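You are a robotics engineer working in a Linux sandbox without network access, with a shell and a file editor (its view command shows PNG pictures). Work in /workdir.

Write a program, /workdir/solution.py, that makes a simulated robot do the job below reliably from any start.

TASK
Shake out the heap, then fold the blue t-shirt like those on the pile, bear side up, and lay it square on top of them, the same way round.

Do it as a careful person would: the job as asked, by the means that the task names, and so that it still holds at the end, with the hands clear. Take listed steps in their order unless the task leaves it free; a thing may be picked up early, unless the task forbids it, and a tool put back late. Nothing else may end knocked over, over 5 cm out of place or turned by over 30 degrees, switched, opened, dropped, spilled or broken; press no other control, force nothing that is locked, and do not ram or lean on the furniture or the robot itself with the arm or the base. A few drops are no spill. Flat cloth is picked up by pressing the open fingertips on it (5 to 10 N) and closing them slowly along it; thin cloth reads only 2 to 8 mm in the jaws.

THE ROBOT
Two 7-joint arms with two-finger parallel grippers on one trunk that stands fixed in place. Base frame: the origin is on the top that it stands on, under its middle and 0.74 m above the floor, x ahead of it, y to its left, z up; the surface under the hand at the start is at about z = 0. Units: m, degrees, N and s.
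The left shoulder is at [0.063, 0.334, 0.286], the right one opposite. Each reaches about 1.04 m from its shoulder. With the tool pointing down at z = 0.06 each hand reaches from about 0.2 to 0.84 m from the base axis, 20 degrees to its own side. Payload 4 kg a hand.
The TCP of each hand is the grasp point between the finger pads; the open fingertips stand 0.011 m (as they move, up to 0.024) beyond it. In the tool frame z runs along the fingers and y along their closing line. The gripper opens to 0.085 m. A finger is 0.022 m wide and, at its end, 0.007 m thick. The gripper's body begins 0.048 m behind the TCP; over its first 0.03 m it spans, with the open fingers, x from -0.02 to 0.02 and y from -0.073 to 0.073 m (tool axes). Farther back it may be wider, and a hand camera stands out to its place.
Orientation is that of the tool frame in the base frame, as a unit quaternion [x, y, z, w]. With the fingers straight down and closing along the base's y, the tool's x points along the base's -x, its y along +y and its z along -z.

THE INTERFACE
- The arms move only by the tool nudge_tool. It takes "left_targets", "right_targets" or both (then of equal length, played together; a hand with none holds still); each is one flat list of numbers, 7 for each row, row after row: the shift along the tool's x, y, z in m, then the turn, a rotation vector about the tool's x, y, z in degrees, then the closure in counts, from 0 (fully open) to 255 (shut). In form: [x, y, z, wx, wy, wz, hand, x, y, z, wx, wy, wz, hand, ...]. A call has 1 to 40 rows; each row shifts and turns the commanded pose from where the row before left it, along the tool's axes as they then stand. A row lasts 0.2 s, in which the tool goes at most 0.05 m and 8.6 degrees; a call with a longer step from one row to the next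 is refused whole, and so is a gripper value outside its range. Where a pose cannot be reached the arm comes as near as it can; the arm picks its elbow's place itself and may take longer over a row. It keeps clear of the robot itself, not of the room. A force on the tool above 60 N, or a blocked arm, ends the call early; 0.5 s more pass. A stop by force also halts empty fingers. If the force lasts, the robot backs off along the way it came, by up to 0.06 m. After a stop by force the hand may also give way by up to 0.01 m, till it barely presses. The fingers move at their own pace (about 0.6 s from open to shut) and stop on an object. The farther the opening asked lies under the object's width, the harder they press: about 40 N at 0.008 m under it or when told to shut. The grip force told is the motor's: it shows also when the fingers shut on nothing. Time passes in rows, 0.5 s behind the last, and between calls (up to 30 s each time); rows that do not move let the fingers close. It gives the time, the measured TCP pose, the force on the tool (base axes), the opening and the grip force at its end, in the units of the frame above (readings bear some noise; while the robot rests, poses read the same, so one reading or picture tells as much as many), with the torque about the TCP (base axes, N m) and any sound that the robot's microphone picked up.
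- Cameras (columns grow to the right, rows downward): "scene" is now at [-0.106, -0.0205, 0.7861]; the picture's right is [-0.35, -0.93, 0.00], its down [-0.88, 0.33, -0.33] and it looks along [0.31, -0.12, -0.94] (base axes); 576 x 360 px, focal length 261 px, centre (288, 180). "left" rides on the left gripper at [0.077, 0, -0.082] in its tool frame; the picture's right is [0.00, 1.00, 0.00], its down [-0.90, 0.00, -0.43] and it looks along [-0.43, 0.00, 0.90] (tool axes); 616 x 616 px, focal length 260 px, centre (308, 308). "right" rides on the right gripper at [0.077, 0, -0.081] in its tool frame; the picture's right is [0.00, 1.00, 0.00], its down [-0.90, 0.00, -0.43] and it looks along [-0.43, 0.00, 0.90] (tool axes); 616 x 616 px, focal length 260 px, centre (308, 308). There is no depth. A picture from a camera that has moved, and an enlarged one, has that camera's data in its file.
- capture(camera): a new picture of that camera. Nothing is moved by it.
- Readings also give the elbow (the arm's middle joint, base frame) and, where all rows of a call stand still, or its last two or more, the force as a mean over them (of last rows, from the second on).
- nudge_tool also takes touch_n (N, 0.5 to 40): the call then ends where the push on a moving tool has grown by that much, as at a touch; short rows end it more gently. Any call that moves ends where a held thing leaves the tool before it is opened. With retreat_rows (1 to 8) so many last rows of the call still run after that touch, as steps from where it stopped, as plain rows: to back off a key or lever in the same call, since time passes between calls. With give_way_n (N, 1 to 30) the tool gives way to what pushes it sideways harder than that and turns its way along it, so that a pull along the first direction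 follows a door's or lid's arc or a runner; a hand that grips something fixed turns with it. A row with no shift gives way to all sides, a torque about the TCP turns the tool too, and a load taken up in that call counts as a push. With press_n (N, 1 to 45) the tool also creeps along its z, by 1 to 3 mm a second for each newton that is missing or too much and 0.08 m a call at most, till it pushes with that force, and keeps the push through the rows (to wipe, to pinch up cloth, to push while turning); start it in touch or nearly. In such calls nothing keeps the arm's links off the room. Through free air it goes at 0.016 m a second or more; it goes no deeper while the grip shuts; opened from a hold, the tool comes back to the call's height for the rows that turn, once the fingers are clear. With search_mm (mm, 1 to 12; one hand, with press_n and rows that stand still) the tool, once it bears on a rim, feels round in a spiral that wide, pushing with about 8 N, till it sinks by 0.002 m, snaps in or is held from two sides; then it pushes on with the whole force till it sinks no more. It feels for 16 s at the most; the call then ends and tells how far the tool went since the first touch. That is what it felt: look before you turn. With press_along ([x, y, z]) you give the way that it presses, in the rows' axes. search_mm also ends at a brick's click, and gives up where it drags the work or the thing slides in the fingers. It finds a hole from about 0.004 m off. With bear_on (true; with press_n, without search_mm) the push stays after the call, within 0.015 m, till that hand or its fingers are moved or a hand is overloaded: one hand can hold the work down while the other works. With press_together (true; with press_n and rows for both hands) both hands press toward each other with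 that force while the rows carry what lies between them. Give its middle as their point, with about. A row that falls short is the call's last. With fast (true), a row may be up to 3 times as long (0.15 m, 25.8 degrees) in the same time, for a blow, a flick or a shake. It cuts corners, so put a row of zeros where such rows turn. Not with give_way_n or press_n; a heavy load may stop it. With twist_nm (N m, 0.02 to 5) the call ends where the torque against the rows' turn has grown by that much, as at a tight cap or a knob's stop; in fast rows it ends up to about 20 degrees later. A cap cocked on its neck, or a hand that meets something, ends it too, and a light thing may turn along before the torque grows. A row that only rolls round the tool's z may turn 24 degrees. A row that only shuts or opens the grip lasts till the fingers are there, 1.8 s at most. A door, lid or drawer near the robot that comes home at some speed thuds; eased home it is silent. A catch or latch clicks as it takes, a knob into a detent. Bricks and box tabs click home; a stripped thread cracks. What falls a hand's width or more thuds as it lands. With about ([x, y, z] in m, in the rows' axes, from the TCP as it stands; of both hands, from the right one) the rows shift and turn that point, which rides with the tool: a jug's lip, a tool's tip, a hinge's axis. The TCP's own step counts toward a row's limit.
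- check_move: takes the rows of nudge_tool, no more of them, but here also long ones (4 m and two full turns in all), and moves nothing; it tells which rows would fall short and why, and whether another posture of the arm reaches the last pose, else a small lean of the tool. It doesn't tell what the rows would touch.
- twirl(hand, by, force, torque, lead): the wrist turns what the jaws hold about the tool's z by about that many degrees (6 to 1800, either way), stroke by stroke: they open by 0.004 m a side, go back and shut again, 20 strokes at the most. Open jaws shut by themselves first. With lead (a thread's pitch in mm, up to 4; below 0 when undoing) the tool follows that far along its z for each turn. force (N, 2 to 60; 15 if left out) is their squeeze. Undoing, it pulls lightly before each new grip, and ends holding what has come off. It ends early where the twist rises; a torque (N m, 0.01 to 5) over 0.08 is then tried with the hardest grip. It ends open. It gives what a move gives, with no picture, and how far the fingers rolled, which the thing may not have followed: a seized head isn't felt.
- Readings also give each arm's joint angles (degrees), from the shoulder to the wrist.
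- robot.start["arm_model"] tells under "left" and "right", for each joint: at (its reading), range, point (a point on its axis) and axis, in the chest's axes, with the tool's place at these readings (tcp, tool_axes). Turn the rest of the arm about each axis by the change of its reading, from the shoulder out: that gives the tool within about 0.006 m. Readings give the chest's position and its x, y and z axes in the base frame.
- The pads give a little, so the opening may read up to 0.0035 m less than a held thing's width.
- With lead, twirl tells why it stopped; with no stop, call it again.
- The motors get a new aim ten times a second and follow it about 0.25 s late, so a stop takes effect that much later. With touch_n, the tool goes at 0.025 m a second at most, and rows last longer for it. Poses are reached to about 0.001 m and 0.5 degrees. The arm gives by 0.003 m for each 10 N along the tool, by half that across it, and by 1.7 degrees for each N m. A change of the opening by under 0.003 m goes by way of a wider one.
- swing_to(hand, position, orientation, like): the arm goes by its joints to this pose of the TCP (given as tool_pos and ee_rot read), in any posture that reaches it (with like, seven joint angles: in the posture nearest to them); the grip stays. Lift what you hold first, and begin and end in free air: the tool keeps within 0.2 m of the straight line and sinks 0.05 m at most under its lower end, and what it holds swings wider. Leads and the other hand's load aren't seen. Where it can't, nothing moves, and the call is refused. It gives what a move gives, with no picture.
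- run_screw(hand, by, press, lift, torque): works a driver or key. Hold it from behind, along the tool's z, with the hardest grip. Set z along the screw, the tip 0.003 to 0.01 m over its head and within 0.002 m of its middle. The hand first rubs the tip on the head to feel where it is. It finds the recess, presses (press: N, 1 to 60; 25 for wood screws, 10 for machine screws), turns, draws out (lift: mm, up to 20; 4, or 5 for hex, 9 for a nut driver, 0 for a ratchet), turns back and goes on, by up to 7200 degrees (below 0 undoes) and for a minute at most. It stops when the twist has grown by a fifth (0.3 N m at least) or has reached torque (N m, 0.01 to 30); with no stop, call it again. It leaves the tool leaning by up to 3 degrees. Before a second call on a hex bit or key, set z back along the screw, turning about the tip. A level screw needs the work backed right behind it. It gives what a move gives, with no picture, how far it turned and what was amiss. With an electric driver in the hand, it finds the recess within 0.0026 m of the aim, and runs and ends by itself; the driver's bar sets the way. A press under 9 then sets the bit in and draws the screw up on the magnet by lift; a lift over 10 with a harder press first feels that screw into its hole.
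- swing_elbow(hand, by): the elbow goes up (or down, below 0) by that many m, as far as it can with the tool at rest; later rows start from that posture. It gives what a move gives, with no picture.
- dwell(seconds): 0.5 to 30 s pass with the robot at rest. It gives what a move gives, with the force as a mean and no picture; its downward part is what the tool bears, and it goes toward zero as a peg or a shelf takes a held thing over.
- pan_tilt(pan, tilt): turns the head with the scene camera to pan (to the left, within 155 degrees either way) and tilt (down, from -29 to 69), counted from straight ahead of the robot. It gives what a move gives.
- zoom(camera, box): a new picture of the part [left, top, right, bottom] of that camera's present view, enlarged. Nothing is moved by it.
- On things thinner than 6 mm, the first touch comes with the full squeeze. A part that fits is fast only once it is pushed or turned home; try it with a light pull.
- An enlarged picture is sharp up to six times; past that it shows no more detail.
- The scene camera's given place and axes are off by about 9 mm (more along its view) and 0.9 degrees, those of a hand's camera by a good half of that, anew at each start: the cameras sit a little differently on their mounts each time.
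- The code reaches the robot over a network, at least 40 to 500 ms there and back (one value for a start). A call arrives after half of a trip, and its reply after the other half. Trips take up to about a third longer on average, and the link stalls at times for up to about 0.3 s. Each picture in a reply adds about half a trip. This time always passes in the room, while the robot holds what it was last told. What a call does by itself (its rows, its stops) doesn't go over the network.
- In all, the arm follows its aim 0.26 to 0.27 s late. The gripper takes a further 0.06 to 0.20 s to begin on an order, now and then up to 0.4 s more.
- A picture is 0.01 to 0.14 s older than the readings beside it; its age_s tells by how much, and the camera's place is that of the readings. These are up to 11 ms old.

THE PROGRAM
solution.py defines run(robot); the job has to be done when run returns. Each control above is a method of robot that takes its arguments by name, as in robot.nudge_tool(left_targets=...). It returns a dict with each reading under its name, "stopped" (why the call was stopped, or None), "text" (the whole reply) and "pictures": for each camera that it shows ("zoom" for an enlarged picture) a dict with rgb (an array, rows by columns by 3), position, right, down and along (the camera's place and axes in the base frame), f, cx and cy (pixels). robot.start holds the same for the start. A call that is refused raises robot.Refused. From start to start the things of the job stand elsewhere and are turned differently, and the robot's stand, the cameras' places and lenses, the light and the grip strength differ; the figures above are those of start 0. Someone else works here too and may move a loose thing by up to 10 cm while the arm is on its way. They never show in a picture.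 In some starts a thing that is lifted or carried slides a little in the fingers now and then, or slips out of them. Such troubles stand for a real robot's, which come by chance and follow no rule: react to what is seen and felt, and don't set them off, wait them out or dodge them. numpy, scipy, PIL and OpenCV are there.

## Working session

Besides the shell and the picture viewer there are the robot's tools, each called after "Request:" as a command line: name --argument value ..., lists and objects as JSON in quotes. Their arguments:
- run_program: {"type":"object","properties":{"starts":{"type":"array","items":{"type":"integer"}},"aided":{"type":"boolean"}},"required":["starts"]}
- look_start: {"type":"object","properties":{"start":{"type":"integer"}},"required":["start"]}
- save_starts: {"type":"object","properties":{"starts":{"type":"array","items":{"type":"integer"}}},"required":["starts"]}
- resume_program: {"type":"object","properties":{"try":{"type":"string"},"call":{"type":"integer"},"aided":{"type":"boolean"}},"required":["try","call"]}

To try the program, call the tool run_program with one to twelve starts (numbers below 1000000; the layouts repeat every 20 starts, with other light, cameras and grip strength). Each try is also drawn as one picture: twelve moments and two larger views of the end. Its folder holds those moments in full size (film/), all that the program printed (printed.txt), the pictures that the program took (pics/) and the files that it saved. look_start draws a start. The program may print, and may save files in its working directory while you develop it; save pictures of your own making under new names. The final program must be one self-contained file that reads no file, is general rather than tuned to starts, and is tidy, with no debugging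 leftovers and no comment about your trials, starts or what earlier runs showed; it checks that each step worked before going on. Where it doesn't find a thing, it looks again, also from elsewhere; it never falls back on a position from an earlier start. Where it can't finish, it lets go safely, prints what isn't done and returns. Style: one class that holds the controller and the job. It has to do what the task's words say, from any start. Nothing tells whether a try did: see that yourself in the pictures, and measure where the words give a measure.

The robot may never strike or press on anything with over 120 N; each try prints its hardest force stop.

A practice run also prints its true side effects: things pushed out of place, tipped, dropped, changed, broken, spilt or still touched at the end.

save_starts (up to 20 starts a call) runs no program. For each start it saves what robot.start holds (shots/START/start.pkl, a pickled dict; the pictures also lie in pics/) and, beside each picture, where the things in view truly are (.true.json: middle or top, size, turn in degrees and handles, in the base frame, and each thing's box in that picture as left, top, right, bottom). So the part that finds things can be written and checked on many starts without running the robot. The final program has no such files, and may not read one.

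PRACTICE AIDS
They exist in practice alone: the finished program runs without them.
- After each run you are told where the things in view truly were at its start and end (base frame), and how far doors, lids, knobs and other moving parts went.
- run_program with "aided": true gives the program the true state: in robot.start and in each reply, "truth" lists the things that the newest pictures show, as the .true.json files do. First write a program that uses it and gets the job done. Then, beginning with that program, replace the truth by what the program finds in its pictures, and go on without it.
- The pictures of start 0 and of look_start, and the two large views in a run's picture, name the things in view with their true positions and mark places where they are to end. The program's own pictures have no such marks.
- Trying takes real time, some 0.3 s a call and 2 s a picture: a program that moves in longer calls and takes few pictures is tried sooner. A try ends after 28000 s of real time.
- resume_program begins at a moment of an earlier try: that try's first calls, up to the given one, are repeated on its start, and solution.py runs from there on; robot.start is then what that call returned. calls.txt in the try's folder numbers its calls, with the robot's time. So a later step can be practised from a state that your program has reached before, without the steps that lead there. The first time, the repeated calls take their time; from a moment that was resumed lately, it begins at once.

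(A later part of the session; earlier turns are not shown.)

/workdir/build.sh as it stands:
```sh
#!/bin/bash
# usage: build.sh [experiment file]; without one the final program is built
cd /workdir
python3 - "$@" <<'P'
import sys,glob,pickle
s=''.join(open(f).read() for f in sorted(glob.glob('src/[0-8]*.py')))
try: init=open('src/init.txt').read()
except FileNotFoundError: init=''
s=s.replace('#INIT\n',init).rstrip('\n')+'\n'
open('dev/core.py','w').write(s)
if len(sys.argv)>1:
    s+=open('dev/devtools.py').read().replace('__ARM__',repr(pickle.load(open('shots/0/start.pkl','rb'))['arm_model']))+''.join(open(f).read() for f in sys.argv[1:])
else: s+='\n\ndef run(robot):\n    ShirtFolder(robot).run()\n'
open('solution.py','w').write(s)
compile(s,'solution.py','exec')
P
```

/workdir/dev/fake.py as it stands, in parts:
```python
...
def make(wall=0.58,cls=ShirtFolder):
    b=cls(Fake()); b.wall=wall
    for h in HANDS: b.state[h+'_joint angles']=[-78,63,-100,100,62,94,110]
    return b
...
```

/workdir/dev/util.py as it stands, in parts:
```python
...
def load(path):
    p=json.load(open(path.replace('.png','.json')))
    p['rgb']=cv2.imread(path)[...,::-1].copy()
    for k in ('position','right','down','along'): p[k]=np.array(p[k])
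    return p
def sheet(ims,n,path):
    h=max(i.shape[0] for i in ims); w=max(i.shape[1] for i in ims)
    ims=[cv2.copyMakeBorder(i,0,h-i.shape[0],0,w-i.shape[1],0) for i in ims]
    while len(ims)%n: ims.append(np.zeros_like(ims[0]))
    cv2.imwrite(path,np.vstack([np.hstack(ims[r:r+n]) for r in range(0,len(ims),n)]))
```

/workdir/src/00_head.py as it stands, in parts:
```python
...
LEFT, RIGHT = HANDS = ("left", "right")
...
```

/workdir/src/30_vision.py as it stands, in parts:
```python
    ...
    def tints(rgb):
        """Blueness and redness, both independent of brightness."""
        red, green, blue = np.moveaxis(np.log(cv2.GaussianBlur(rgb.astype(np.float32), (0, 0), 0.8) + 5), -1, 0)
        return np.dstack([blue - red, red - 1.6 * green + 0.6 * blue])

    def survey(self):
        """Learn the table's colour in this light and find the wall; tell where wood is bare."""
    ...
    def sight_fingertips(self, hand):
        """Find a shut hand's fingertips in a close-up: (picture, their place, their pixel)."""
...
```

```bash
cd /workdir && cat src/20_motion.py && cat src/init.txt
```

```text
class ShirtFolder:
    """The controller of both arms and the job that they do."""

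    def __init__(self, robot):
        self.robot = robot
        self.state = dict(robot.start)
        self.arms = {hand: self.arm_model(hand) for hand in HANDS}
        self.goal = {hand: self.measured(hand) for hand in HANDS}
        self.grip = {hand: OPEN for hand in HANDS}
        self.random = np.random.default_rng(0)
        self.wall = None
#INIT

    # ------------------------------------------------------------------ readings

    def call(self, name, **arguments):
        reply = getattr(self.robot, name)(**arguments)
        self.state.update(reply)
        return reply

    def measured(self, hand):
        return (np.array(self.state[hand + "_tool_pos"]),
                Rotation.from_quat(self.state[hand + "_ee_rot"]).as_matrix())

    def joints(self, hand):
        return np.radians(self.state[hand + "_joint angles"])

    def holds(self, hand):
        return self.grip[hand] == SHUT and self.state[hand + "_gripper_width"] > 0.0008

    # ------------------------------------------------------------------ kinematics

    def arm_model(self, hand):
        model, chest = self.state["arm_model"][hand], np.array(self.state["chest position"])
        axes = np.array([unit(axis) for axis in model["axis"]])
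        cross = np.array([np.cross(np.eye(3), axis) for axis in axes])
        return dict(at=np.radians(model["at"]), range=np.radians(model["range"]).T, axes=axes,
                    cross=cross, points=model["point"] + chest, tcp=model["tcp"] + chest,
                    tool=Rotation.from_matrix(np.transpose(model["tool_axes"])).as_matrix())

    def forward(self, hand, postures):
        """Tool place, tool axes, joint points and joint axes for rows of joint angles."""
        arm = self.arms[hand]
        change = (postures - arm["at"])[..., None, None]
        turns = (np.eye(3) + np.sin(change) * arm["cross"]
                 + (1 - np.cos(change)) * (arm["cross"] @ arm["cross"]))
        turn, shift = np.tile(np.eye(3), (len(postures), 1, 1)), 0.0
        points, axes = [], []
        for joint, point in enumerate(arm["points"]):
            points.append(turn @ point + shift)
            axes.append(turn @ arm["axes"][joint])
            turn = turn @ turns[:, joint]
            shift = points[-1] - turn @ point
        return turn @ arm["tcp"] + shift, turn @ arm["tool"], np.stack(points, 1), np.stack(axes, 1)

    def inverse(self, hand, postures, pose, rounds):
        """Bring postures to a pose with the least joint motion, as the arm does itself."""
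        for _ in range(rounds):
            place, tool, points, axes = self.forward(hand, postures)
            error = np.c_[pose[0] - place,
                          Rotation.from_matrix(pose[1] @ tool.swapaxes(1, 2)).as_rotvec()]
            slope = np.concatenate([np.cross(axes, place[:, None] - points), axes], 2)
            normal = slope.swapaxes(1, 2) @ slope + 1e-4 * np.eye(6)
            step = (slope @ np.linalg.solve(normal, error[..., None]))[..., 0]
            postures = postures + step / np.maximum(1, np.abs(step).max(1, keepdims=True) / 0.4)
        return postures, np.abs(error).max(1) < 0.003

    def postures_for(self, hand, pose):
        """Many different postures that reach a pose, all with the shoulder bent forward."""
        low, high = self.arms[hand]["range"]
        seeds = np.vstack([self.joints(hand), self.random.uniform(low, high, (250, 7))])
        found, reached = self.inverse(hand, seeds, pose, 30)
        found = found[reached]
        for joint in (1, 3):
            found[found[:, joint] < 0] = self.mirrored(found[found[:, joint] < 0], joint)
        found = np.radians(wrap(np.degrees(np.vstack([found, self.mirrored(found, 5)]))))
        if len(found):
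            found = self.inverse(hand, found, pose, 4)[0]
        found = found[((found > low) & (found < high)).all(1)]
        return found[np.unique(np.round(found / 0.25), axis=0, return_index=True)[1]]

    @staticmethod
    def mirrored(postures, joint):
        """The same arm shapes with one hinge bent the other way round."""
        postures = postures.copy()
        postures[:, joint] *= -1
        postures[:, [joint - 1, joint + 1]] += np.pi
        return postures

    def balls(self, hand, postures):
        place, tool, points, _ = self.forward(hand, postures.reshape(-1, 7))
        arm = [points[:, a] + share * (points[:, b] - points[:, a]) for a, b, share, _ in ARM_BALLS]
        gripper = place[:, None] + HAND_BALLS[:, :3] @ tool.swapaxes(1, 2)
        return np.concatenate([np.stack(arm, 1), gripper], 1).reshape(*postures.shape[:-1], -1, 3)

    @staticmethod
    def gap(balls, radii, others, other_radii):
        square = ((balls ** 2).sum(-1)[..., :, None] + (others ** 2).sum(-1)[..., None, :]
                  - 2 * balls @ others.swapaxes(-1, -2))
        return (np.sqrt(np.abs(square)) - radii[:, None] - other_radii).min((-1, -2))

    def shelf_gaps(self, balls):
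        ahead, under = self.wall - SHELF_DEPTH - balls[..., 0], SHELF_Z - balls[..., 2]
        return (np.hypot(np.maximum(ahead, 0), np.maximum(under, 0))
                + np.minimum(np.maximum(ahead, under), 0) - RADII)

    def margin(self, hand, postures, floor=0.0, berth=0.0):
        """Room to spare (m) from the furniture, the robot and the ends of the joints' ranges.

        The hand is to stay above floor, and berth is added to the room kept from the robot.
        """
        balls = self.balls(hand, postures)
        low, high = self.arms[hand]["range"]
        height, wrist = balls[..., 2] - RADII, len(ARM_BALLS) - 3
        return np.min([
            self.shelf_gaps(balls).min(-1) - 0.015,
            (self.wall - balls[..., 0] - RADII).min(-1) - 0.012,
            (1.08 - np.abs(balls[..., 1]) - RADII).min(-1),
            (0.5 + balls[..., 0]).min(-1),
            height[..., 3:wrist + 1].min(-1) - 0.08,
            2 * (height[..., wrist:].min(-1) - floor),
            self.gap(balls, RADII, POST[:, :3], POST[:, 3]) - 0.01 - 2 * berth,
            self.gap(balls[..., wrist:, :], RADII[wrist:], balls[..., :6, :], RADII[:6])
            - 0.015 - berth,
            0.15 * (np.minimum(postures - low, high - postures).min(-1) - 0.05)], axis=0)

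    def arm_gap(self, balls, others):
        return self.gap(balls, RADII, others, RADII) - 0.015

    # ------------------------------------------------------------------ moves by the joints

    def route(self, hand, end, wanted):
        """Postures that lead through free air to the given one (a two-sided random tree).

        The way keeps the wanted margin, except close to an end that has less itself.
        """
        start = self.joints(hand)
        ends = np.array([start, end])
        other = self.balls(OTHER[hand], self.joints(OTHER[hand]))

        def room(postures):
            return np.minimum(self.margin(hand, postures, floor=0.10, berth=wanted),
                              self.arm_gap(self.balls(hand, postures), other))

        def free(a, b):
            line = np.linspace(a, b, int(np.abs(b - a).max() / 0.05) + 2)
            asked = at_ends + 0.03 * np.abs(line[:, None] - ends).max(2)
            return (room(line) >= np.minimum(asked.min(1), wanted)).all()

        def nearest(tree, posture):
            return min(tree, key=lambda path: np.linalg.norm(path[-1] - posture))

        at_ends = room(ends) - 0.008
        if free(start, end):
            return [end]
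        trees, routes = ([[start]], [[end]]), []
        for attempt in range(2500):
            spread = self.random.normal(0, min(0.3 + attempt / 100, 1.5), 7)
            target = start + self.random.random() * (end - start) + spread
            branch = nearest(trees[attempt % 2], target)
            step = target - branch[-1]
            new = branch[-1] + step / max(1, np.linalg.norm(step) / self.random.uniform(0.4, 2))
            if free(branch[-1], new):
                trees[attempt % 2].append(branch + [new])
                rest = nearest(trees[1 - attempt % 2], new)
                if free(new, rest[-1]):
                    routes.append((branch + [new] + rest[::-1])[::-1 if attempt % 2 else 1])
            if len(routes) >= 6:
                break
        if not routes:
            raise Trouble(f"the {hand} arm has no free way")
        path = min(routes, key=lambda way: np.abs(np.diff(way, axis=0)).max(1).sum())
        short, index = [], 0
        while index < len(path) - 1:
            index = next(k for k in range(len(path) - 1, index, -1)
                         if k == index + 1 or free(path[index], path[k]))
            short.append(path[index])
        return short

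    def swing(self, hand, end):
        """Go straight in joint space, in pieces short enough to be played as they are."""
        start = self.joints(hand)
        pieces = int(np.abs(end - start)[:6].max() / 0.6) + 1
        for posture in np.linspace(start, end, pieces + 1)[1:]:
            place, tool, _, _ = self.forward(hand, posture[None])
            try:
                reply = self.call("swing_to", hand=hand, position=place[0].tolist(),
                                  orientation=Rotation.from_matrix(tool[0]).as_quat().tolist(),
                                  like=np.degrees(posture).tolist())
            except self.robot.Refused as refusal:
                raise Trouble(f"the {hand} arm cannot swing: {refusal}") from refusal
            self.goal[hand] = self.measured(hand)
            if reply["stopped"]:
                raise Trouble(reply["stopped"])
            if np.abs(self.balls(hand, self.joints(hand)) - self.balls(hand, posture)).max() > 0.025:
                raise Trouble(f"the {hand} arm took another posture")

    def travel(self, hand, end):
        for wanted in (0.025, 0.025, 0.025, 0.015, 0.015, 0.005):
            try:
                for posture in self.route(hand, end, wanted):
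                    self.swing(hand, posture)
                return
            except Trouble as trouble:
                failure = trouble
        raise failure

    def duck(self, hand):
        """Draw an arm that stands close under the shelf away from it."""
        def nearness(postures):
            return np.exp(-self.shelf_gaps(self.balls(hand, postures)) / 0.02).sum(-1)

        posture = start = self.joints(hand)
        for _ in range(40):
            if self.shelf_gaps(self.balls(hand, posture)).min() > 0.04:
                break
            slope = nearness(posture + 0.01 * np.eye(7)) - nearness(posture)
            posture = posture - 0.02 * unit(slope)
        if posture is not start:
            self.swing(hand, posture)

    # ------------------------------------------------------------------ moves of the tools

    def trace(self, start, way, pace):
        """Cut a way into rows of (place, axes, closure) for each hand.

        A way is a list of stations {hand: (place, axes, closure)}; what is None or left out
        stays as it was, and "rows" sets the least number of rows to a station.
        """
        rows = {hand: [(*start[hand][:2], self.grip[hand])]
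                for hand in HANDS if any(hand in station for station in way)}
        for station in way:
            count, legs = station.get("rows", 1), {}
            for hand, done in rows.items():
                given = (*station.get(hand, ()), None, None, None)
                place, axes, grip = (old if new is None else new for old, new in zip(done[-1], given))
                shift, turn = place - done[-1][0], turn_between(done[-1][1], axes)
                legs[hand] = shift, turn, grip - done[-1][2]
                count = max(count, int(np.linalg.norm(shift) / station.get("pace", pace)) + 1,
                            int(np.linalg.norm(turn) / np.radians(8)) + 1)
            for hand, (shift, turn, closing) in legs.items():
                place, axes, grip = rows[hand][-1]
                rows[hand] += [(place + share * shift,
                                axes @ Rotation.from_rotvec(share * turn).as_matrix(),
                                grip + share * closing) for share in np.arange(1, count + 1) / count]
        return rows

    def rehearse(self, hand, postures, rows):
        """Play rows from several postures: the postures passed and the least margin of each."""
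        passed, sound = [postures], np.ones(len(postures), bool)
        for row in rows[1:]:
            postures, reached = self.inverse(hand, postures, row, 3)
            sound &= reached & (np.abs(postures - passed[-1]).max(1) < 0.6)
            passed.append(postures)
        passed = np.array(passed)
        return passed, np.where(sound, self.margin(hand, passed[1:]).min(0), -1.0)

    def choose(self, options, rows):
        """The postures to start from that leave most room all along the rows, and that room."""
        picks = {}
        for hand in HANDS:
            now = self.joints(hand)
            if hand not in rows:
                picks[hand] = [(now, self.balls(hand, now), 1.0, 0.0)]
                continue
            if not len(options[hand]):
                return None, -1.0
            passed, room = self.rehearse(hand, options[hand], rows[hand])
            effort = 0.004 * np.abs(options[hand] - now).max(1)
            best = np.argsort(effort - np.minimum(room, 0.035))[:8]
            picks[hand] = [(passed[0, k], self.balls(hand, passed[1:, k]), room[k], effort[k])
                           for k in best]
        pairs = [(min(left[2], right[2], self.arm_gap(left[1], right[1]).min()), left, right)
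                 for left in picks[LEFT] for right in picks[RIGHT]]
        room, left, right = max(pairs, key=lambda p: min(p[0], 0.035) - p[1][3] - p[2][3])
        return {hand: pick[0] for hand, pick in zip(HANDS, (left, right)) if hand in rows}, room

    def plan(self, way):
        """Postures at the first station of a way from which all of it can be played."""
        rows = self.trace(way[0], way, 0.045)
        options = {}
        for hand in rows:
            found = self.postures_for(hand, way[0][hand])
            options[hand] = found[self.margin(hand, found) > 0] if len(found) else found
        return self.choose(options, rows)

    def approach(self, ways):
        """Bring the empty hands to the start of the first way that has room; tell its index."""
        tried = []
        for index, way in enumerate(ways):
            postures, room = self.plan(way)
            tried.append((room, index, postures, way))
            if room > 0.008:
                break
        room, index, postures, way = max(tried, key=lambda entry: entry[0], default=(-1,) * 4)
        if room < 0:
            raise Trouble("the arms have no room for the next move")
        order = sorted(postures, reverse=True, key=lambda hand: self.arm_gap(
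            self.balls(hand, postures[hand]), self.balls(OTHER[hand], self.joints(OTHER[hand]))))
        for hand in order:
            self.travel(hand, postures[hand])
        return index

    def make_room(self, rows):
        """Swing the elbows, with the tools at rest, if the rows cannot be played otherwise."""
        if self.choose({hand: self.joints(hand)[None] for hand in rows}, rows)[1] > -0.006:
            return
        options = {}
        for hand in rows:
            now = self.joints(hand)
            near, reached = self.inverse(hand, now + self.random.normal(0, 0.4, (50, 7)),
                                         self.goal[hand], 12)
            near = near[reached & (np.abs(near - now).max(1) < 0.7)]
            options[hand] = np.vstack([now, near])
        postures, room = self.choose(options, rows)
        if room < -0.006:
            raise Trouble("the arms have no room to go on")
        for hand, end in postures.items():
            start = self.joints(hand)
            steps = np.linspace(start, end, int(np.ceil(np.abs(end - start).max() / 0.2)) + 1)[1:]
            for posture in steps:
                self.swing(hand, self.inverse(hand, posture[None], rows[hand][0], 4)[0][0])

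    def move(self, *way, pace=0.04, **options):
        """Play a way with the tools, after checking it for the whole of both arms."""
        self.make_room(self.trace(self.goal, way, pace))
        rows = self.trace(self.goal, way, pace)
        for first in range(0, len(next(iter(rows.values()))) - 1, 40):
            targets = {}
            for hand in rows:
                part = rows[hand][first:first + 41]
                targets[hand + "_targets"] = [
                    float(number) for a, b in zip(part, part[1:]) for number in
                    (*(b[0] - a[0]) @ a[1], *np.degrees(turn_between(a[1], b[1])), round(b[2]))]
                self.goal[hand], self.grip[hand] = part[-1][:2], round(part[-1][2])
            stopped = self.call("nudge_tool", **targets, **options)["stopped"]
            astray = [hand for hand in rows
                      if np.linalg.norm(self.measured(hand)[0] - self.goal[hand][0]) > 0.012]
            feeling = "press_n" in options or "touch_n" in options
            for hand in rows if stopped or feeling else astray:
                self.goal[hand] = self.measured(hand)
            if stopped and "touch_n" in options:
                return stopped
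            if stopped or (astray and not feeling):
                raise Trouble(stopped or f"the {astray[0]} hand fell short")
        return None

    def rest_pose(self, hand):
        """Beside the work and out of the head camera's view of it."""
        return np.array([self.wall - 0.17, 0.56 * SIDE[hand], 0.2]), aim(-135 * SIDE[hand])

    def park(self, *hands):
        for hand in hands or HANDS:
            pose = self.rest_pose(hand)
            if np.linalg.norm(self.goal[hand][0] - pose[0]) > 0.02:
                outward = np.radians([[-70.0, 65, -95, 100, 65, 90, 100]])
                self.travel(hand, self.inverse(hand, outward, pose, 20)[0][0])

    def easy(self, hand, place, heading, partner=None, level=False):
        """A pose at a place, leaned no more than the wrist needs to have room.

        The camera is toward the heading; level keeps both fingertips at one height, and
        partner is where the other hand is meanwhile.
        """
        toward = np.radians(heading + np.arange(0, 360, 180 if level else 7.5))[:, None]
        lean = np.radians(np.arange(0, 42 if level or place[2] < 0.06 else 92, 2.5))
        turns = Rotation.from_rotvec(np.stack(np.broadcast_arrays(
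            lean * np.sin(toward), -lean * np.cos(toward), 0), -1).reshape(-1, 3))
        wrist = place + 0.31 * turns.apply(UP)
        stretch = np.linalg.norm(wrist - self.arms[hand]["points"][1], axis=1)
        lacks = [0.32 - stretch, stretch - 0.66, wrist[:, 2] - 0.535, 0.2 - wrist[:, 0],
                 wrist[:, 0] - self.wall + 0.11,
                 0.2 - np.linalg.norm((wrist - self.arms[hand]["points"][1])[:, :2], axis=1)]
        if partner is not None:
            away = unit((place - partner)[:2])
            lacks.append(0.16 - (wrist - (place + partner) / 2)[:, :2] @ away)
        cost = ((np.maximum(lacks, 0) ** 2).sum(0) + 0.0006 * turns.magnitude() ** 2
                + 0.03 * place[2] * ((wrist[:, :2] - [0.4, 0.6 * SIDE[hand]]) ** 2).sum(1))
        return place, turns[int(cost.argmin())].as_matrix() @ aim(heading)

    def station(self, places, headings, level=False):
        return {hand: self.easy(hand, place, headings[hand], places.get(OTHER[hand]), level)
                for hand, place in places.items()}

        self.mount = np.zeros(6)
        self.wood = None
        self.pile = None
```

```bash
cd /workdir && cat src/30_vision.py && cat src/40_handle.py
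```

```text
    # ------------------------------------------------------------------ seeing

    def corrected(self, picture, mount=None):
        """A head camera picture with the camera's true seat on its mount worked in."""
        mount = self.mount if mount is None else mount
        axes = np.array([picture["right"], picture["down"], picture["along"]]).T
        right, down, along = (axes @ Rotation.from_rotvec(mount[3:]).as_matrix()).T
        return dict(picture, position=picture["position"] + axes @ mount[:3],
                    right=right, down=down, along=along)

    def capture(self, camera):
        return self.call("capture", camera=camera)["pictures"][camera]

    def close_up(self, points):
        """An enlarged head camera picture that holds all the points."""
        pixels = project(self.corrected(self.head), points)
        size = self.head["rgb"].shape[1::-1]
        box = [int(edge) for edge in np.r_[np.clip(pixels.min(0), 0, size),
                                           np.clip(pixels.max(0) + 1, 0, size)]]
        return self.corrected(self.call("zoom", camera="scene", box=box)["pictures"]["zoom"])

    @staticmethod
    def tints(rgb):
        """Blueness and redness, both independent of brightness."""
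        red, green, blue = np.moveaxis(np.log(cv2.GaussianBlur(rgb.astype(np.float32), (0, 0), 0.8) + 5), -1, 0)
        return np.dstack([blue - red, red - 1.6 * green + 0.6 * blue])

    def survey(self):
        """Learn the table's colour in this light and find the wall; tell where wood is bare."""
        self.head = self.capture("scene")
        rgb = from_above(self.corrected(self.head))
        tints = self.tints(rgb)
        middle = tints[(np.abs(GRID - [0.2, -0.1]) < [0.25, 0.4]).all(-1) & rgb.all(-1)]
        self.wood = np.median(middle[middle[:, 0] < np.percentile(middle[:, 0], 10) + 0.25], axis=0)
        bare = (tints[..., 0] - self.wood[0] < 0.22) & rgb.all(-1)
        edge = bare[:-12] & bare[5:-7] & ~bare[6:-6] & ~bare[12:] & rgb.all(-1)[12:]
        ahead = GRID[6:-6, 0, 0]
        votes = ndimage.gaussian_filter1d(edge.sum(1) * 1.0 * (ahead > 0.4), 2.5)
        if votes.max() < 6:
            raise Trouble("the table's far edge is not to be seen")
        self.wall = float(ahead[votes.argmax()])
        return bare

    def sight_fingertips(self, hand):
        """Find a shut hand's fingertips in a close-up: (picture, their place, their pixel)."""
        place, axes = self.measured(hand)
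        tip = place + 0.024 * axes[:, 2]
        picture = self.close_up(tip + 0.09 * np.vstack([np.eye(3), -np.eye(3)]))

        def block(half_x, half_y, start, end):
            corners = [place + axes @ [x, y, z] for x in (-half_x, half_x)
                       for y in (-half_y, half_y) for z in (start, end)]
            hull = cv2.convexHull(np.round(16 * (project(picture, corners) - 0.5)).astype(np.int32))
            return cv2.fillConvexPoly(np.zeros(red.shape, np.float32), hull, 1.0, shift=4)

        red = cv2.GaussianBlur(picture["rgb"][..., 0].astype(np.float32), (0, 0), 1)
        dark = np.clip((0.8 - red / np.median(red)) / 0.25, 0, 1)
        pattern = 2 * block(0.011, 0.007, 0.0, 0.024) - block(0.017, 0.013, 0.004, 0.032)
        left, top, width, height = cv2.boundingRect((pattern != 0).astype(np.uint8))
        match = cv2.matchTemplate(dark, pattern[top:top + height, left:left + width], cv2.TM_CCORR)
        rows, columns = np.indices(match.shape)
        leeway = 0.05 * picture["f"] / np.linalg.norm(tip - picture["position"])
        match[np.hypot(columns - left, rows - top) > leeway] = 0
        row, column = np.unravel_index(match.argmax(), match.shape)
        return picture, tip, project(picture, tip) + [column - left, row - top]

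    def calibrate(self, bare):
        """Find the head camera's seat by showing it the fingertips over bare wood."""
        spots = GRID[ndimage.distance_transform_edt(bare) * CELL > 0.1]
        sights = []
        for wishes in ([(1, 0.25), (1, -0.4)], [(0.18, 0.1), (0.3, -0.33)], [(0.4, 0.05), (0.4, -0.25)]):
            for hand, wish in zip(HANDS, wishes):
                spot = spots[np.linalg.norm(spots - wish, axis=1).argmin()]
                ways = [[{hand: (at(spot, z), aim(heading * SIDE[hand], 35), SHUT)} for z in (0.14, 0.05)]
                        for heading in (-100, -120, -140, 150, 110)]
                try:
                    way = ways[self.approach(ways)]
                except Trouble:
                    continue
                self.move(*way, {hand: (), "rows": 3})
                sights.append(self.sight_fingertips(hand))
                self.move(way[0])
        if len(sights) < 4:
            raise Trouble("the head camera could not be calibrated")

        def misses(mount):
            return np.concatenate([(project(self.corrected(picture, mount), tip) - pixel)
                                   / picture["f"] / 0.002 for picture, tip, pixel in sights])

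        def residuals(mount):
            return np.r_[np.arcsinh(misses(mount)), mount / [0.01, 0.01, 0.015, 0.016, 0.016, 0.016]]

        self.mount = optimize.least_squares(residuals, np.zeros(6), x_scale=0.01).x
        self.note("calibration", self.mount, misses(self.mount))

    def cloth_in(self, rgb, allowed):
        """Masks of the shirt and of its bear in a map."""
        blueness, redness = np.moveaxis(self.tints(rgb) - self.wood, -1, 0)
        core = morph((blueness > 0.72) & allowed & rgb.all(-1), cv2.MORPH_OPEN, 1)
        blue = morph(core, cv2.MORPH_DILATE, 2) & (blueness > 0.5)
        orange = morph((cv2.GaussianBlur(redness, (0, 0), 1.2) > 0.075) & (blueness < 0.4),
                       cv2.MORPH_OPEN, 2)
        near = ndimage.binary_fill_holes(morph(blue, cv2.MORPH_CLOSE, 30))
        mask = largest(ndimage.binary_fill_holes(morph(blue | orange & near, cv2.MORPH_CLOSE, 2)))
        return mask, orange & mask

    def look(self):
        """Take the hands out of the way and map the shirt as it lies on the table."""
        self.park()
        picture = self.close_up([(x, y, 0) for x in (-0.08, self.wall + 0.02) for y in (-0.5, 0.38)])
        rgb = from_above(picture, 0.004)
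        mask, bear = self.cloth_in(rgb, (GRID[..., 0] < self.wall + 0.03)
                                   & (np.linalg.norm(GRID - self.pile[0], axis=-1) > 0.2))
        self.note_map(rgb, mask, bear)
        if mask.sum() * CELL ** 2 < 0.008:
            raise Trouble("the shirt is not to be seen")
        return dict(mask=mask, bear=bear, outline=outline_of(mask), rgb=rgb,
                    middle=GRID[mask].mean(0), area=mask.sum() * CELL ** 2)

    def look_hanging(self):
        """How far the shirt hangs down between the hands, and how much bear (m²) it shows."""
        left, right = (self.goal[hand][0] for hand in HANDS)
        drop = np.arange(0, left[2] + 0.06, CELL)
        across = np.linspace(left, right, int(np.linalg.norm(left - right) / CELL))
        plane = across - drop[:, None, None] * UP
        picture = self.close_up([plane[i, j] + offset for i in (0, -1) for j in (0, -1)
                                 for offset in ([0, 0.08, 0.05], [0, -0.08, 0])])
        mask, bear = self.cloth_in(colours_at(picture, plane), True)
        if not mask.any():
            raise Trouble("nothing hangs between the hands")
        return drop[mask.any(1)].max(), bear[drop > 0.08].sum() * CELL ** 2

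    # ------------------------------------------------------------------ handling cloth

    def descent(self, places, headings):
        """The two stations, high and low, by which hands come down on places."""
        low = self.station({hand: at(place, 0.03) for hand, place in places.items()}, headings, True)
        return [{hand: (at(place, 0.135), axes) for hand, (place, axes) in low.items()}, low]

    def pinch(self, ways, opening=AJAR):
        """Pinch the cloth where the first workable way comes down; tell that way's index."""
        index = self.approach(ways)
        high, low = ways[index][:2]
        still = {hand: () for hand in low}
        self.move({hand: (*pose, opening) for hand, pose in high.items()}, low)
        self.move(dict(still, rows=2), {**{hand: (None, None, SHUT) for hand in low}, "rows": 5},
                  still, press_n=6)
        self.check_hold(*low)
        return index

    def check_hold(self, *hands):
        for hand in hands:
            if not self.holds(hand):
                raise Trouble(f"the {hand} hand holds no cloth")

    def let_go(self, *hands):
        """Open the jaws a little and rise from the cloth."""
        self.move({**{hand: (None, None, 170) for hand in hands}, "rows": 2},
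                  {hand: () for hand in hands},
                  {hand: (at(self.goal[hand][0], max(self.goal[hand][0][2], 0.14)),) for hand in hands})

    def shake(self, hands, stroke, times):
        targets = {}
        for hand in hands:
            step = np.asarray(stroke) @ self.goal[hand][1]
            targets[hand + "_targets"] = [float(number) for sign in (1, 0, -1, 0) * times
                                          for number in (*sign * step, 0, 0, 0, SHUT)]
        if self.call("nudge_tool", fast=True, **targets)["stopped"]:
            self.goal.update({hand: self.measured(hand) for hand in hands})
        self.check_hold(*hands)

    def middle_x(self):
        return min(self.wall - 0.23, 0.42)

    def draw_out(self, shirt):
        """Lift the shirt by one tip, shake it loose and trail it across the free table."""
        tips = sorted(corners_of(shirt["outline"]), reverse=True,
                      key=lambda c: np.linalg.norm(c[0] - shirt["middle"]) + 0.0005 * c[2] + 0.3 * c[0][0])
        grips = [(tip + 0.018 * inward, bearing(inward)) for tip, inward, _ in tips[:5]]
        grips += [(shirt["middle"], heading) for heading in (0, 45, 90, 135)]
        x, ways = self.middle_x() + 0.02, []
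        for place, inward in grips:
            for hand in (RIGHT, LEFT):
                for heading in (inward, inward + 180):
                    side = SIDE[hand]
                    carry = {hand: min((90, -90), key=lambda h: abs(wrap(h - heading)))}
                    stops = [(x, -0.05, 0.33), (x, -0.05 - 0.1 * side, 0.5), (x, -0.05 - 0.28 * side, 0.48),
                             (x, -0.05, 0.25), (x, -0.05 + 0.18 * side, 0.06), (x, -0.05 + 0.23 * side, 0.04)]
                    ways.append(self.descent({hand: place}, {hand: heading})
                                + [self.station({hand: at(place, 0.2)}, {hand: heading})]
                                + [self.station({hand: np.array(stop)}, carry) for stop in stops])
        way = ways[self.pinch(ways)]
        hands = list(way[0])
        self.move(*way[2:5])
        self.shake(hands, [0, 0, -0.1], 2)
        self.move(*way[5:])
        self.let_go(*hands)

    def pair(self, middle, span, facing, cameras):
        """A station with the hands a span apart, the left one toward the bearing facing."""
        offset = at(course(facing), 0) * span / 2
        return self.station({LEFT: middle + offset, RIGHT: middle - offset},
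                            {hand: facing + cameras[hand] for hand in HANDS})

    def laying(self, span, cameras, length, toward):
        """Stations that lay hanging cloth down along x, the hands going toward that sign."""
        far = min(self.wall - 0.075, self.middle_x() + length / 2)
        ends = [max(far - length - 0.03, 0.11), far][::toward]
        first, last = np.array([ends[0], -0.03, length + 0.01]), np.array([ends[1], -0.03, 0.035])
        stops = [first + share * (last - first) for share in (0, 0.25, 0.5, 0.75, 1)]
        return [self.pair(stop, span, 90, cameras) for stop in stops]

    def hoist(self, places, span):
        """Take the shirt up at two places, pull it taut and shake it; tell the grip."""
        left, right = sorted(places, key=lambda place: -place[1])
        facing, gap = bearing(left - right), np.linalg.norm(left - right)
        top = np.array([self.middle_x(), -0.03, 0.42])
        choices = [dict(zip(HANDS, turns)) for turns in ((0, 180), (180, 0), (0, 0), (180, 180))]
        ways = [self.descent({LEFT: left, RIGHT: right}, {hand: facing + cameras[hand] for hand in HANDS})
                + [self.pair(at((left + right) / 2, 0.18), gap, facing, cameras),
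                   self.pair(top, gap, 90, cameras), self.pair(top, max(span, gap), 90, cameras)]
                for cameras in choices]
        index = self.pinch(ways)
        cameras = choices[index]
        self.move(*ways[index][2:4])
        self.check_hold(*HANDS)
        self.move({hand: (self.goal[hand][0] + [0, SIDE[hand] * (0.56 - gap) / 2, 0],) for hand in HANDS},
                  pace=0.005, touch_n=2.5)
        self.check_hold(*HANDS)
        span = np.linalg.norm(self.goal[LEFT][0] - self.goal[RIGHT][0]) - 0.02
        self.move(self.pair(top, span, 90, cameras))
        self.shake(HANDS, [0.07, 0, -0.04], 2)
        return span, cameras

    def shake_out(self, places, span):
        span, cameras = self.hoist(places, span)
        self.call("dwell", seconds=1.0)
        length, bear = self.look_hanging()
        self.note("hanging", span, length, bear)
        self.move(*self.laying(span, cameras, min(length, 0.41), -1 if bear > 0.002 else 1), pace=0.035)
        self.let_go(*HANDS)
```

```bash
cd /workdir && cat dev/devtools.py dev/e7.py dev/util.py dev/fake.py
```

```text
import time, pickle, traceback
_log = open('log.txt', 'w')
def log(*a):
    print(*a, file=_log, flush=True)
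np.set_printoptions(precision=3, suppress=True, linewidth=200)
ARM = __ARM__
class Dev(ShirtFolder):
    n = 0
    def __init__(s, robot):
        if 'arm_model' not in robot.start: robot.start['arm_model'] = ARM
        super().__init__(robot)
        for h in HANDS:
            w = s.state[h + '_gripper_width']; s.grip[h] = SHUT if s.state[h + '_finger_force'] > 5 else int(np.clip(255 * (1 - w / 0.085), 0, 255))
    def call(s, name, **k):
        t = time.time()
        try: o = super().call(name, **k)
        except s.robot.Refused as e:
            s.n += 1; log(f'[{s.n}] REFUSED', name, e); raise
        s.n += 1
        msg = f"[{s.n}] {name} real {time.time()-t:.1f} t={s.state['t']} " + '<'.join(f.name for f in traceback.extract_stack()[::-1][1:5] if f.name not in ('move', 'swing', 'travel','run','main','<module>'))
        if o.get('stopped'): msg += ' STOP ' + o['stopped']
        for h in HANDS:
            if k.get('hand') == h or h + '_targets' in k:
                msg += f" | {h[0]} {s.state[h+'_tool_pos']} w {s.state[h+'_gripper_width']} F {s.state[h+'_ft_force']} q {np.round(s.state[h+'_joint angles']).astype(int).tolist()} m {float(s.margin(h, s.joints(h))):.3f}"
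                if name == 'nudge_tool': msg += f" e {np.linalg.norm(s.measured(h)[0]-s.goal[h][0])*1000:.1f}"
                if 'like' in k: msg += f" dq {np.abs(np.array(k['like'])-s.state[h+'_joint angles']).max():.0f}"
        for line in o['text'].split('\n'):
            if any(w in line for w in ('leant', 'hardest', 'sound', 'heard', 'short')): msg += ' !! ' + line
        log(msg)
        if 'truth' in o and name in ('capture', 'zoom'):
            t = s.truth()
            if t: log('   truth', {k: t.get(k) for k in ('own_corners', 'neck', 'lies_open', 'top_z')})
        return o
    def note(s, *a): log('   NOTE', *a)
    def note_map(s, rgb, mask, bear):
        pickle.dump(dict(png=cv2.imencode('.png', rgb)[1], mask=np.packbits(mask), bear=np.packbits(bear), truth=s.state.get('truth'), wall=s.wall, wood=s.wood, mount=s.mount, pile=s.pile), open(f'map{s.n:03d}.pkl', 'wb'))
    def truth(s, name='blue t-shirt'):
        for t in s.state.get('truth', []):
            if t['name'] == name: return t
    def plan(s, way):
        t = time.process_time(); r = super().plan(way); log(f'   plan room {r[1]:.3f} cpu {time.process_time()-t:.2f}'); return r
    def route(s, h, e, w):
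        t = time.process_time(); r = super().route(h, e, w)
        if len(r) > 1: log(f'   route {len(r)} cpu {time.process_time()-t:.2f}')
        return r
def run(robot):
    b = Dev(robot)
    try: main(b)
    except Exception: log(traceback.format_exc()); print(traceback.format_exc()[-300:])
def main(b):
    b.call('pan_tilt',pan=-5,tilt=60)
    b.survey(); log('wall',b.wall)
    for h in HANDS: b.duck(h)
    b.park()
    b.calibrate(b.survey()); b.survey(); log('wall',b.wall)
    t=b.truth('folded blue t-shirt'); b.pile=(np.array(t['centre'][:2]) if t else np.array([0.1,-0.58]),)
    b.draw_out(b.look())
    s=b.look(); c=corners_of(s['outline'])
    p,q=max(((p,q) for p in c for q in c),key=lambda x:np.linalg.norm(x[0][0]-x[1][0]))
    b.shake_out([k[0]+0.018*k[1] for k in (p,q)],0.47)
    s=b.look(); t=b.truth()
    H=np.array(t['own_corners'])[:2,:2]
    b.shake_out([h+0.018*unit(s['middle']-h) for h in H],0.28)
    b.look()
import numpy as np, cv2, json, pickle
def project(p, P):
    d=np.asarray(P,float)-np.asarray(p['position'])
    z=d@np.asarray(p['along'])
    return np.stack([p['cx']+p['f']*(d@np.asarray(p['right']))/z, p['cy']+p['f']*(d@np.asarray(p['down']))/z],-1), z
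def back(p,uv,z=0):
    uv=np.asarray(uv,float)
    r=((uv[...,0:1]-p['cx'])/p['f'])*np.asarray(p['right'])+((uv[...,1:2]-p['cy'])/p['f'])*np.asarray(p['down'])+np.asarray(p['along'])
    return np.asarray(p['position'])+r*((z-p['position'][2])/r[...,2:3])
def top(p,z=0,x0=-0.4,x1=0.9,y0=-0.9,y1=0.7,res=0.003,grid=True):
    xs=np.arange(x1,x0,-res); ys=np.arange(y1,y0,-res)
    X,Y=np.meshgrid(xs,ys,indexing='ij')
    uv,d=project(p,np.stack([X,Y,X*0+z],-1))
    uv[d<=0]=-10
    im=cv2.remap(p['rgb'],(uv[...,0]-.5).astype('f4'),(uv[...,1]-.5).astype('f4'),cv2.INTER_LINEAR)[...,::-1].copy()
    if grid:
        for x in np.arange(np.ceil(x0*10),x1*10)/10:
            r=int((x1-x)/res); cv2.putText(im,'%.1f'%x,(0,r+4),0,0.35,(0,255,255),1)
            for y in np.arange(np.ceil(y0*10),y1*10)/10:
                c=int((y1-y)/res); cv2.circle(im,(c,r),1,(0,0,255),-1)
        for y in np.arange(np.ceil(y0*10),y1*10)/10:
            c=int((y1-y)/res); cv2.putText(im,'%.1f'%y,(c-12,10),0,0.3,(0,255,255),1)
    return im
def load(path):
    p=json.load(open(path.replace('.png','.json')))
    p['rgb']=cv2.imread(path)[...,::-1].copy()
    for k in ('position','right','down','along'): p[k]=np.array(p[k])
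    return p
def sheet(ims,n,path):
    h=max(i.shape[0] for i in ims); w=max(i.shape[1] for i in ims)
    ims=[cv2.copyMakeBorder(i,0,h-i.shape[0],0,w-i.shape[1],0) for i in ims]
    while len(ims)%n: ims.append(np.zeros_like(ims[0]))
    cv2.imwrite(path,np.vstack([np.hstack(ims[r:r+n]) for r in range(0,len(ims),n)]))
import pickle, numpy as np
from core import *
np.set_printoptions(precision=3,suppress=True,linewidth=200)
class Fake:
    class Refused(Exception): pass
    def __init__(s,i=13): s.start=pickle.load(open(f'/workdir/shots/{i}/start.pkl','rb'))
def make(wall=0.58,cls=ShirtFolder):
    b=cls(Fake()); b.wall=wall
    for h in HANDS: b.state[h+'_joint angles']=[-78,63,-100,100,62,94,110]
    return b
def lean(R): return np.degrees(np.arccos(-R[2,2])).round(), round(bearing(R[:,2]))
def why(b,way):
    post,room=b.plan(way)
    if post is None: return 'none'
    if room>0.005: return '%.3f'%room
    rows=b.trace(way[0],way,0.045); out=[]; B={}
    for h in rows:
        P,r=b.rehearse(h,post[h][None],rows[h]); P=P[:,0]; balls=B[h]=b.balls(h,P); low,high=b.arms[h]['range']; w=len(ARM_BALLS)-3; hg=balls[...,2]-RADII
        terms=dict(shelf=b.shelf_gaps(balls)-0.015,wall=b.wall-balls[...,0]-RADII-0.012,low=hg[:,3:w+1]-0.08,floor=2*hg[:,w:],post=b.gap(balls,RADII,POST[:,:3],POST[:,3])[:,None]-0.01,own=b.gap(balls[:,w:],RADII[w:],balls[:,:6],RADII[:6])[:,None]-0.015,joint=0.15*(np.minimum(P-low,high-P)-0.05))
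        if r[0]==-1: out.append(h[0]+':unsound')
        for k,v in terms.items():
            if v.min()<0.005:
                i,j=np.unravel_index(v.argmin(),v.shape); out.append(f'{h[0]}:{k}{j}@{i}/{len(P)}={v.min():.3f}')
    if len(B)==2:
        g=b.arm_gap(B[LEFT],B[RIGHT])
        if g.min()<0.005: out.append(f'arms@{g.argmin()}={g.min():.3f}')
    return '%.3f '%room+' '.join(out)
```

```bash
cd /workdir && cat dev/t.py; echo ------; cat dev/x.py; echo -----; cat dev/e6.py; ls runs/009_start12 runs/009_start12/pics
```

```text
from fake import *
import util,glob,time
class T(ShirtFolder):
    def capture(s,c): return s.pic
    def close_up(s,p): return s.pic
    def measured(s,h): return s.m if hasattr(s,'m') else super().measured(h)
b=make(cls=T); W=[]
for i in range(20):
    b.pic=util.load(f'../shots/{i}/pics/000_scene.png'); t=time.time()
    try: b.survey(); W.append(round(b.wall,3))
    except Trouble: W.append(None)
print(W,time.time()-t)
ims=[]
for f in sorted(glob.glob('../runs/009_start*/cal*.pkl')):
    b.m,b.pic=pickle.load(open(f,'rb')); im=b.pic['rgb'][...,::-1].copy()
    _,tip,px=b.sight_fingertips(LEFT); u,v=px.astype(int); cv2.circle(im,(u,v),2,(0,0,255),-1); ims.append(im[v-50:v+50,u-50:u+50])
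util.sheet(ims,8,'../pics/a.png')
------
class X(Base):
    def home(b):
        for h,p in (('left',[0.35,0.12,0.15]),('right',[0.35,-0.15,0.15])):
            b.call('swing_to',hand=h,position=p,orientation=[0,1,0,0],like=[-13,63,-97,115,62,85,78])
    def pinch(b, tg, op=130):
        b.go({h:([p[0],p[1],0.10],R,op) for h,(p,R) in tg.items()},{h:([p[0],p[1],0.032],) for h,(p,R) in tg.items()})
        b.go(dict({h:() for h in tg},n=4),dict({h:(None,None,255) for h in tg},n=6),dict({h:() for h in tg},n=1),press_n=7)
    def look(b):
        b.pic('scene'); t=b.truth(); print('   ',t and {k:t[k] for k in ('own_corners','neck','lies_open')}); return t
    def shake(b,hands,d,n=3):
        k={}
        for h in hands:
            v=b.pose(h)[1].inv().apply(d); g=b.grip[h]
            k[h+'_targets']=[float(x) for _ in range(n) for r in ([*v,0,0,0,g],[0,0,0,0,0,0,g],[*-v,0,0,0,g],[0,0,0,0,0,0,g]) for x in r]
        b.call('nudge_tool',fast=True,**k)
-----
def main(b):
    b.wall=round(b.truth()['centre'][0]*20)/20+0.53
    for h in HANDS: b.duck(h)
    b.park()
    b.call('pan_tilt',pan=-10,tilt=60); b.call('capture',camera='scene')
    for x,yl,yr in ((b.wall-0.1,0.2,-0.35),(b.wall-0.3,0.15,-0.35)):
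        way=[{LEFT:(np.array([x,yl,0.14]),aim(-90,30),SHUT),RIGHT:(np.array([x,yr,0.14]),aim(90,30),SHUT)},{LEFT:(np.array([x,yl,0.04]),),RIGHT:(np.array([x,yr,0.04]),)}]
        b.approach([way]); b.move(*way)
        p=b.call('capture',camera='scene')['pictures']['scene']
        for h in HANDS:
            d=b.goal[h][0]-p['position']; u=p['cx']+p['f']*(d@p['right'])/(d@p['along']); v=p['cy']+p['f']*(d@p['down'])/(d@p['along'])
            z=b.call('zoom',camera='scene',box=[int(u-48),int(v-30),int(u+48),int(v+30)])
            pickle.dump((b.measured(h),z['pictures']['zoom']),open(f'cal{b.n}.pkl','wb'))
        b.move(way[0])
runs/009_start12:
cal18.pkl
cal19.pkl
calls.txt
film
film.png
log.txt
pics
printed.txt
solution.py

runs/009_start12/pics:
000_left.json
000_left.png
000_right.json
000_right.png
000_scene.json
000_scene.png
016_scene.json
016_scene.png
022_scene.json
022_scene.png
023_zoom.json
023_zoom.png
024_zoom.json
024_zoom.png
```

```bash
cd /workdir && python3 - <<'P'
s=open('src/30_vision.py').read()
s=s.replace('''        red = cv2.GaussianBlur(picture["rgb"][..., 0].astype(np.float32), (0, 0), 1)
        dark = np.clip((0.8 - red / np.median(red)) / 0.25, 0, 1)
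''','''        red = cv2.GaussianBlur(picture["rgb"][..., 0].astype(np.float32), (0, 0), 1)
        grey = (self.tints(picture["rgb"])[..., 0] - self.wood[0] - 0.1) / 0.15
        dark = np.clip(np.maximum((0.65 - red / np.median(red)) / 0.2, grey), 0, 1)
''')
open('src/30_vision.py','w').write(s)
P
./build.sh dev/e7.py && cd dev && cat > t.py <<'P'
from fake import *
import util,glob,time,os
class T(ShirtFolder):
    def capture(s,c): return s.pic
    def close_up(s,p): return s.pic
    def measured(s,h): return s.m if hasattr(s,'m') else super().measured(h)
b=make(cls=T); W=[]
ims=[]
for f in sorted(glob.glob('../runs/009_start*/cal*.pkl')):
    b.pic=util.load(sorted(glob.glob(os.path.dirname(f)+'/pics/*scene.png'))[1]); b.survey()
    b.m,b.pic=pickle.load(open(f,'rb')); im=b.pic['rgb'][...,::-1].copy()
    _,tip,px=b.sight_fingertips(LEFT); u,v=px.astype(int); cv2.circle(im,(u,v),2,(0,0,255),-1); ims.append(cv2.resize(im[v-50:v+50,u-50:u+50],None,fx=1.5,fy=1.5))
util.sheet(ims,8,'../pics/a.png')
P
python3 t.py
```

```text
(no output)
```

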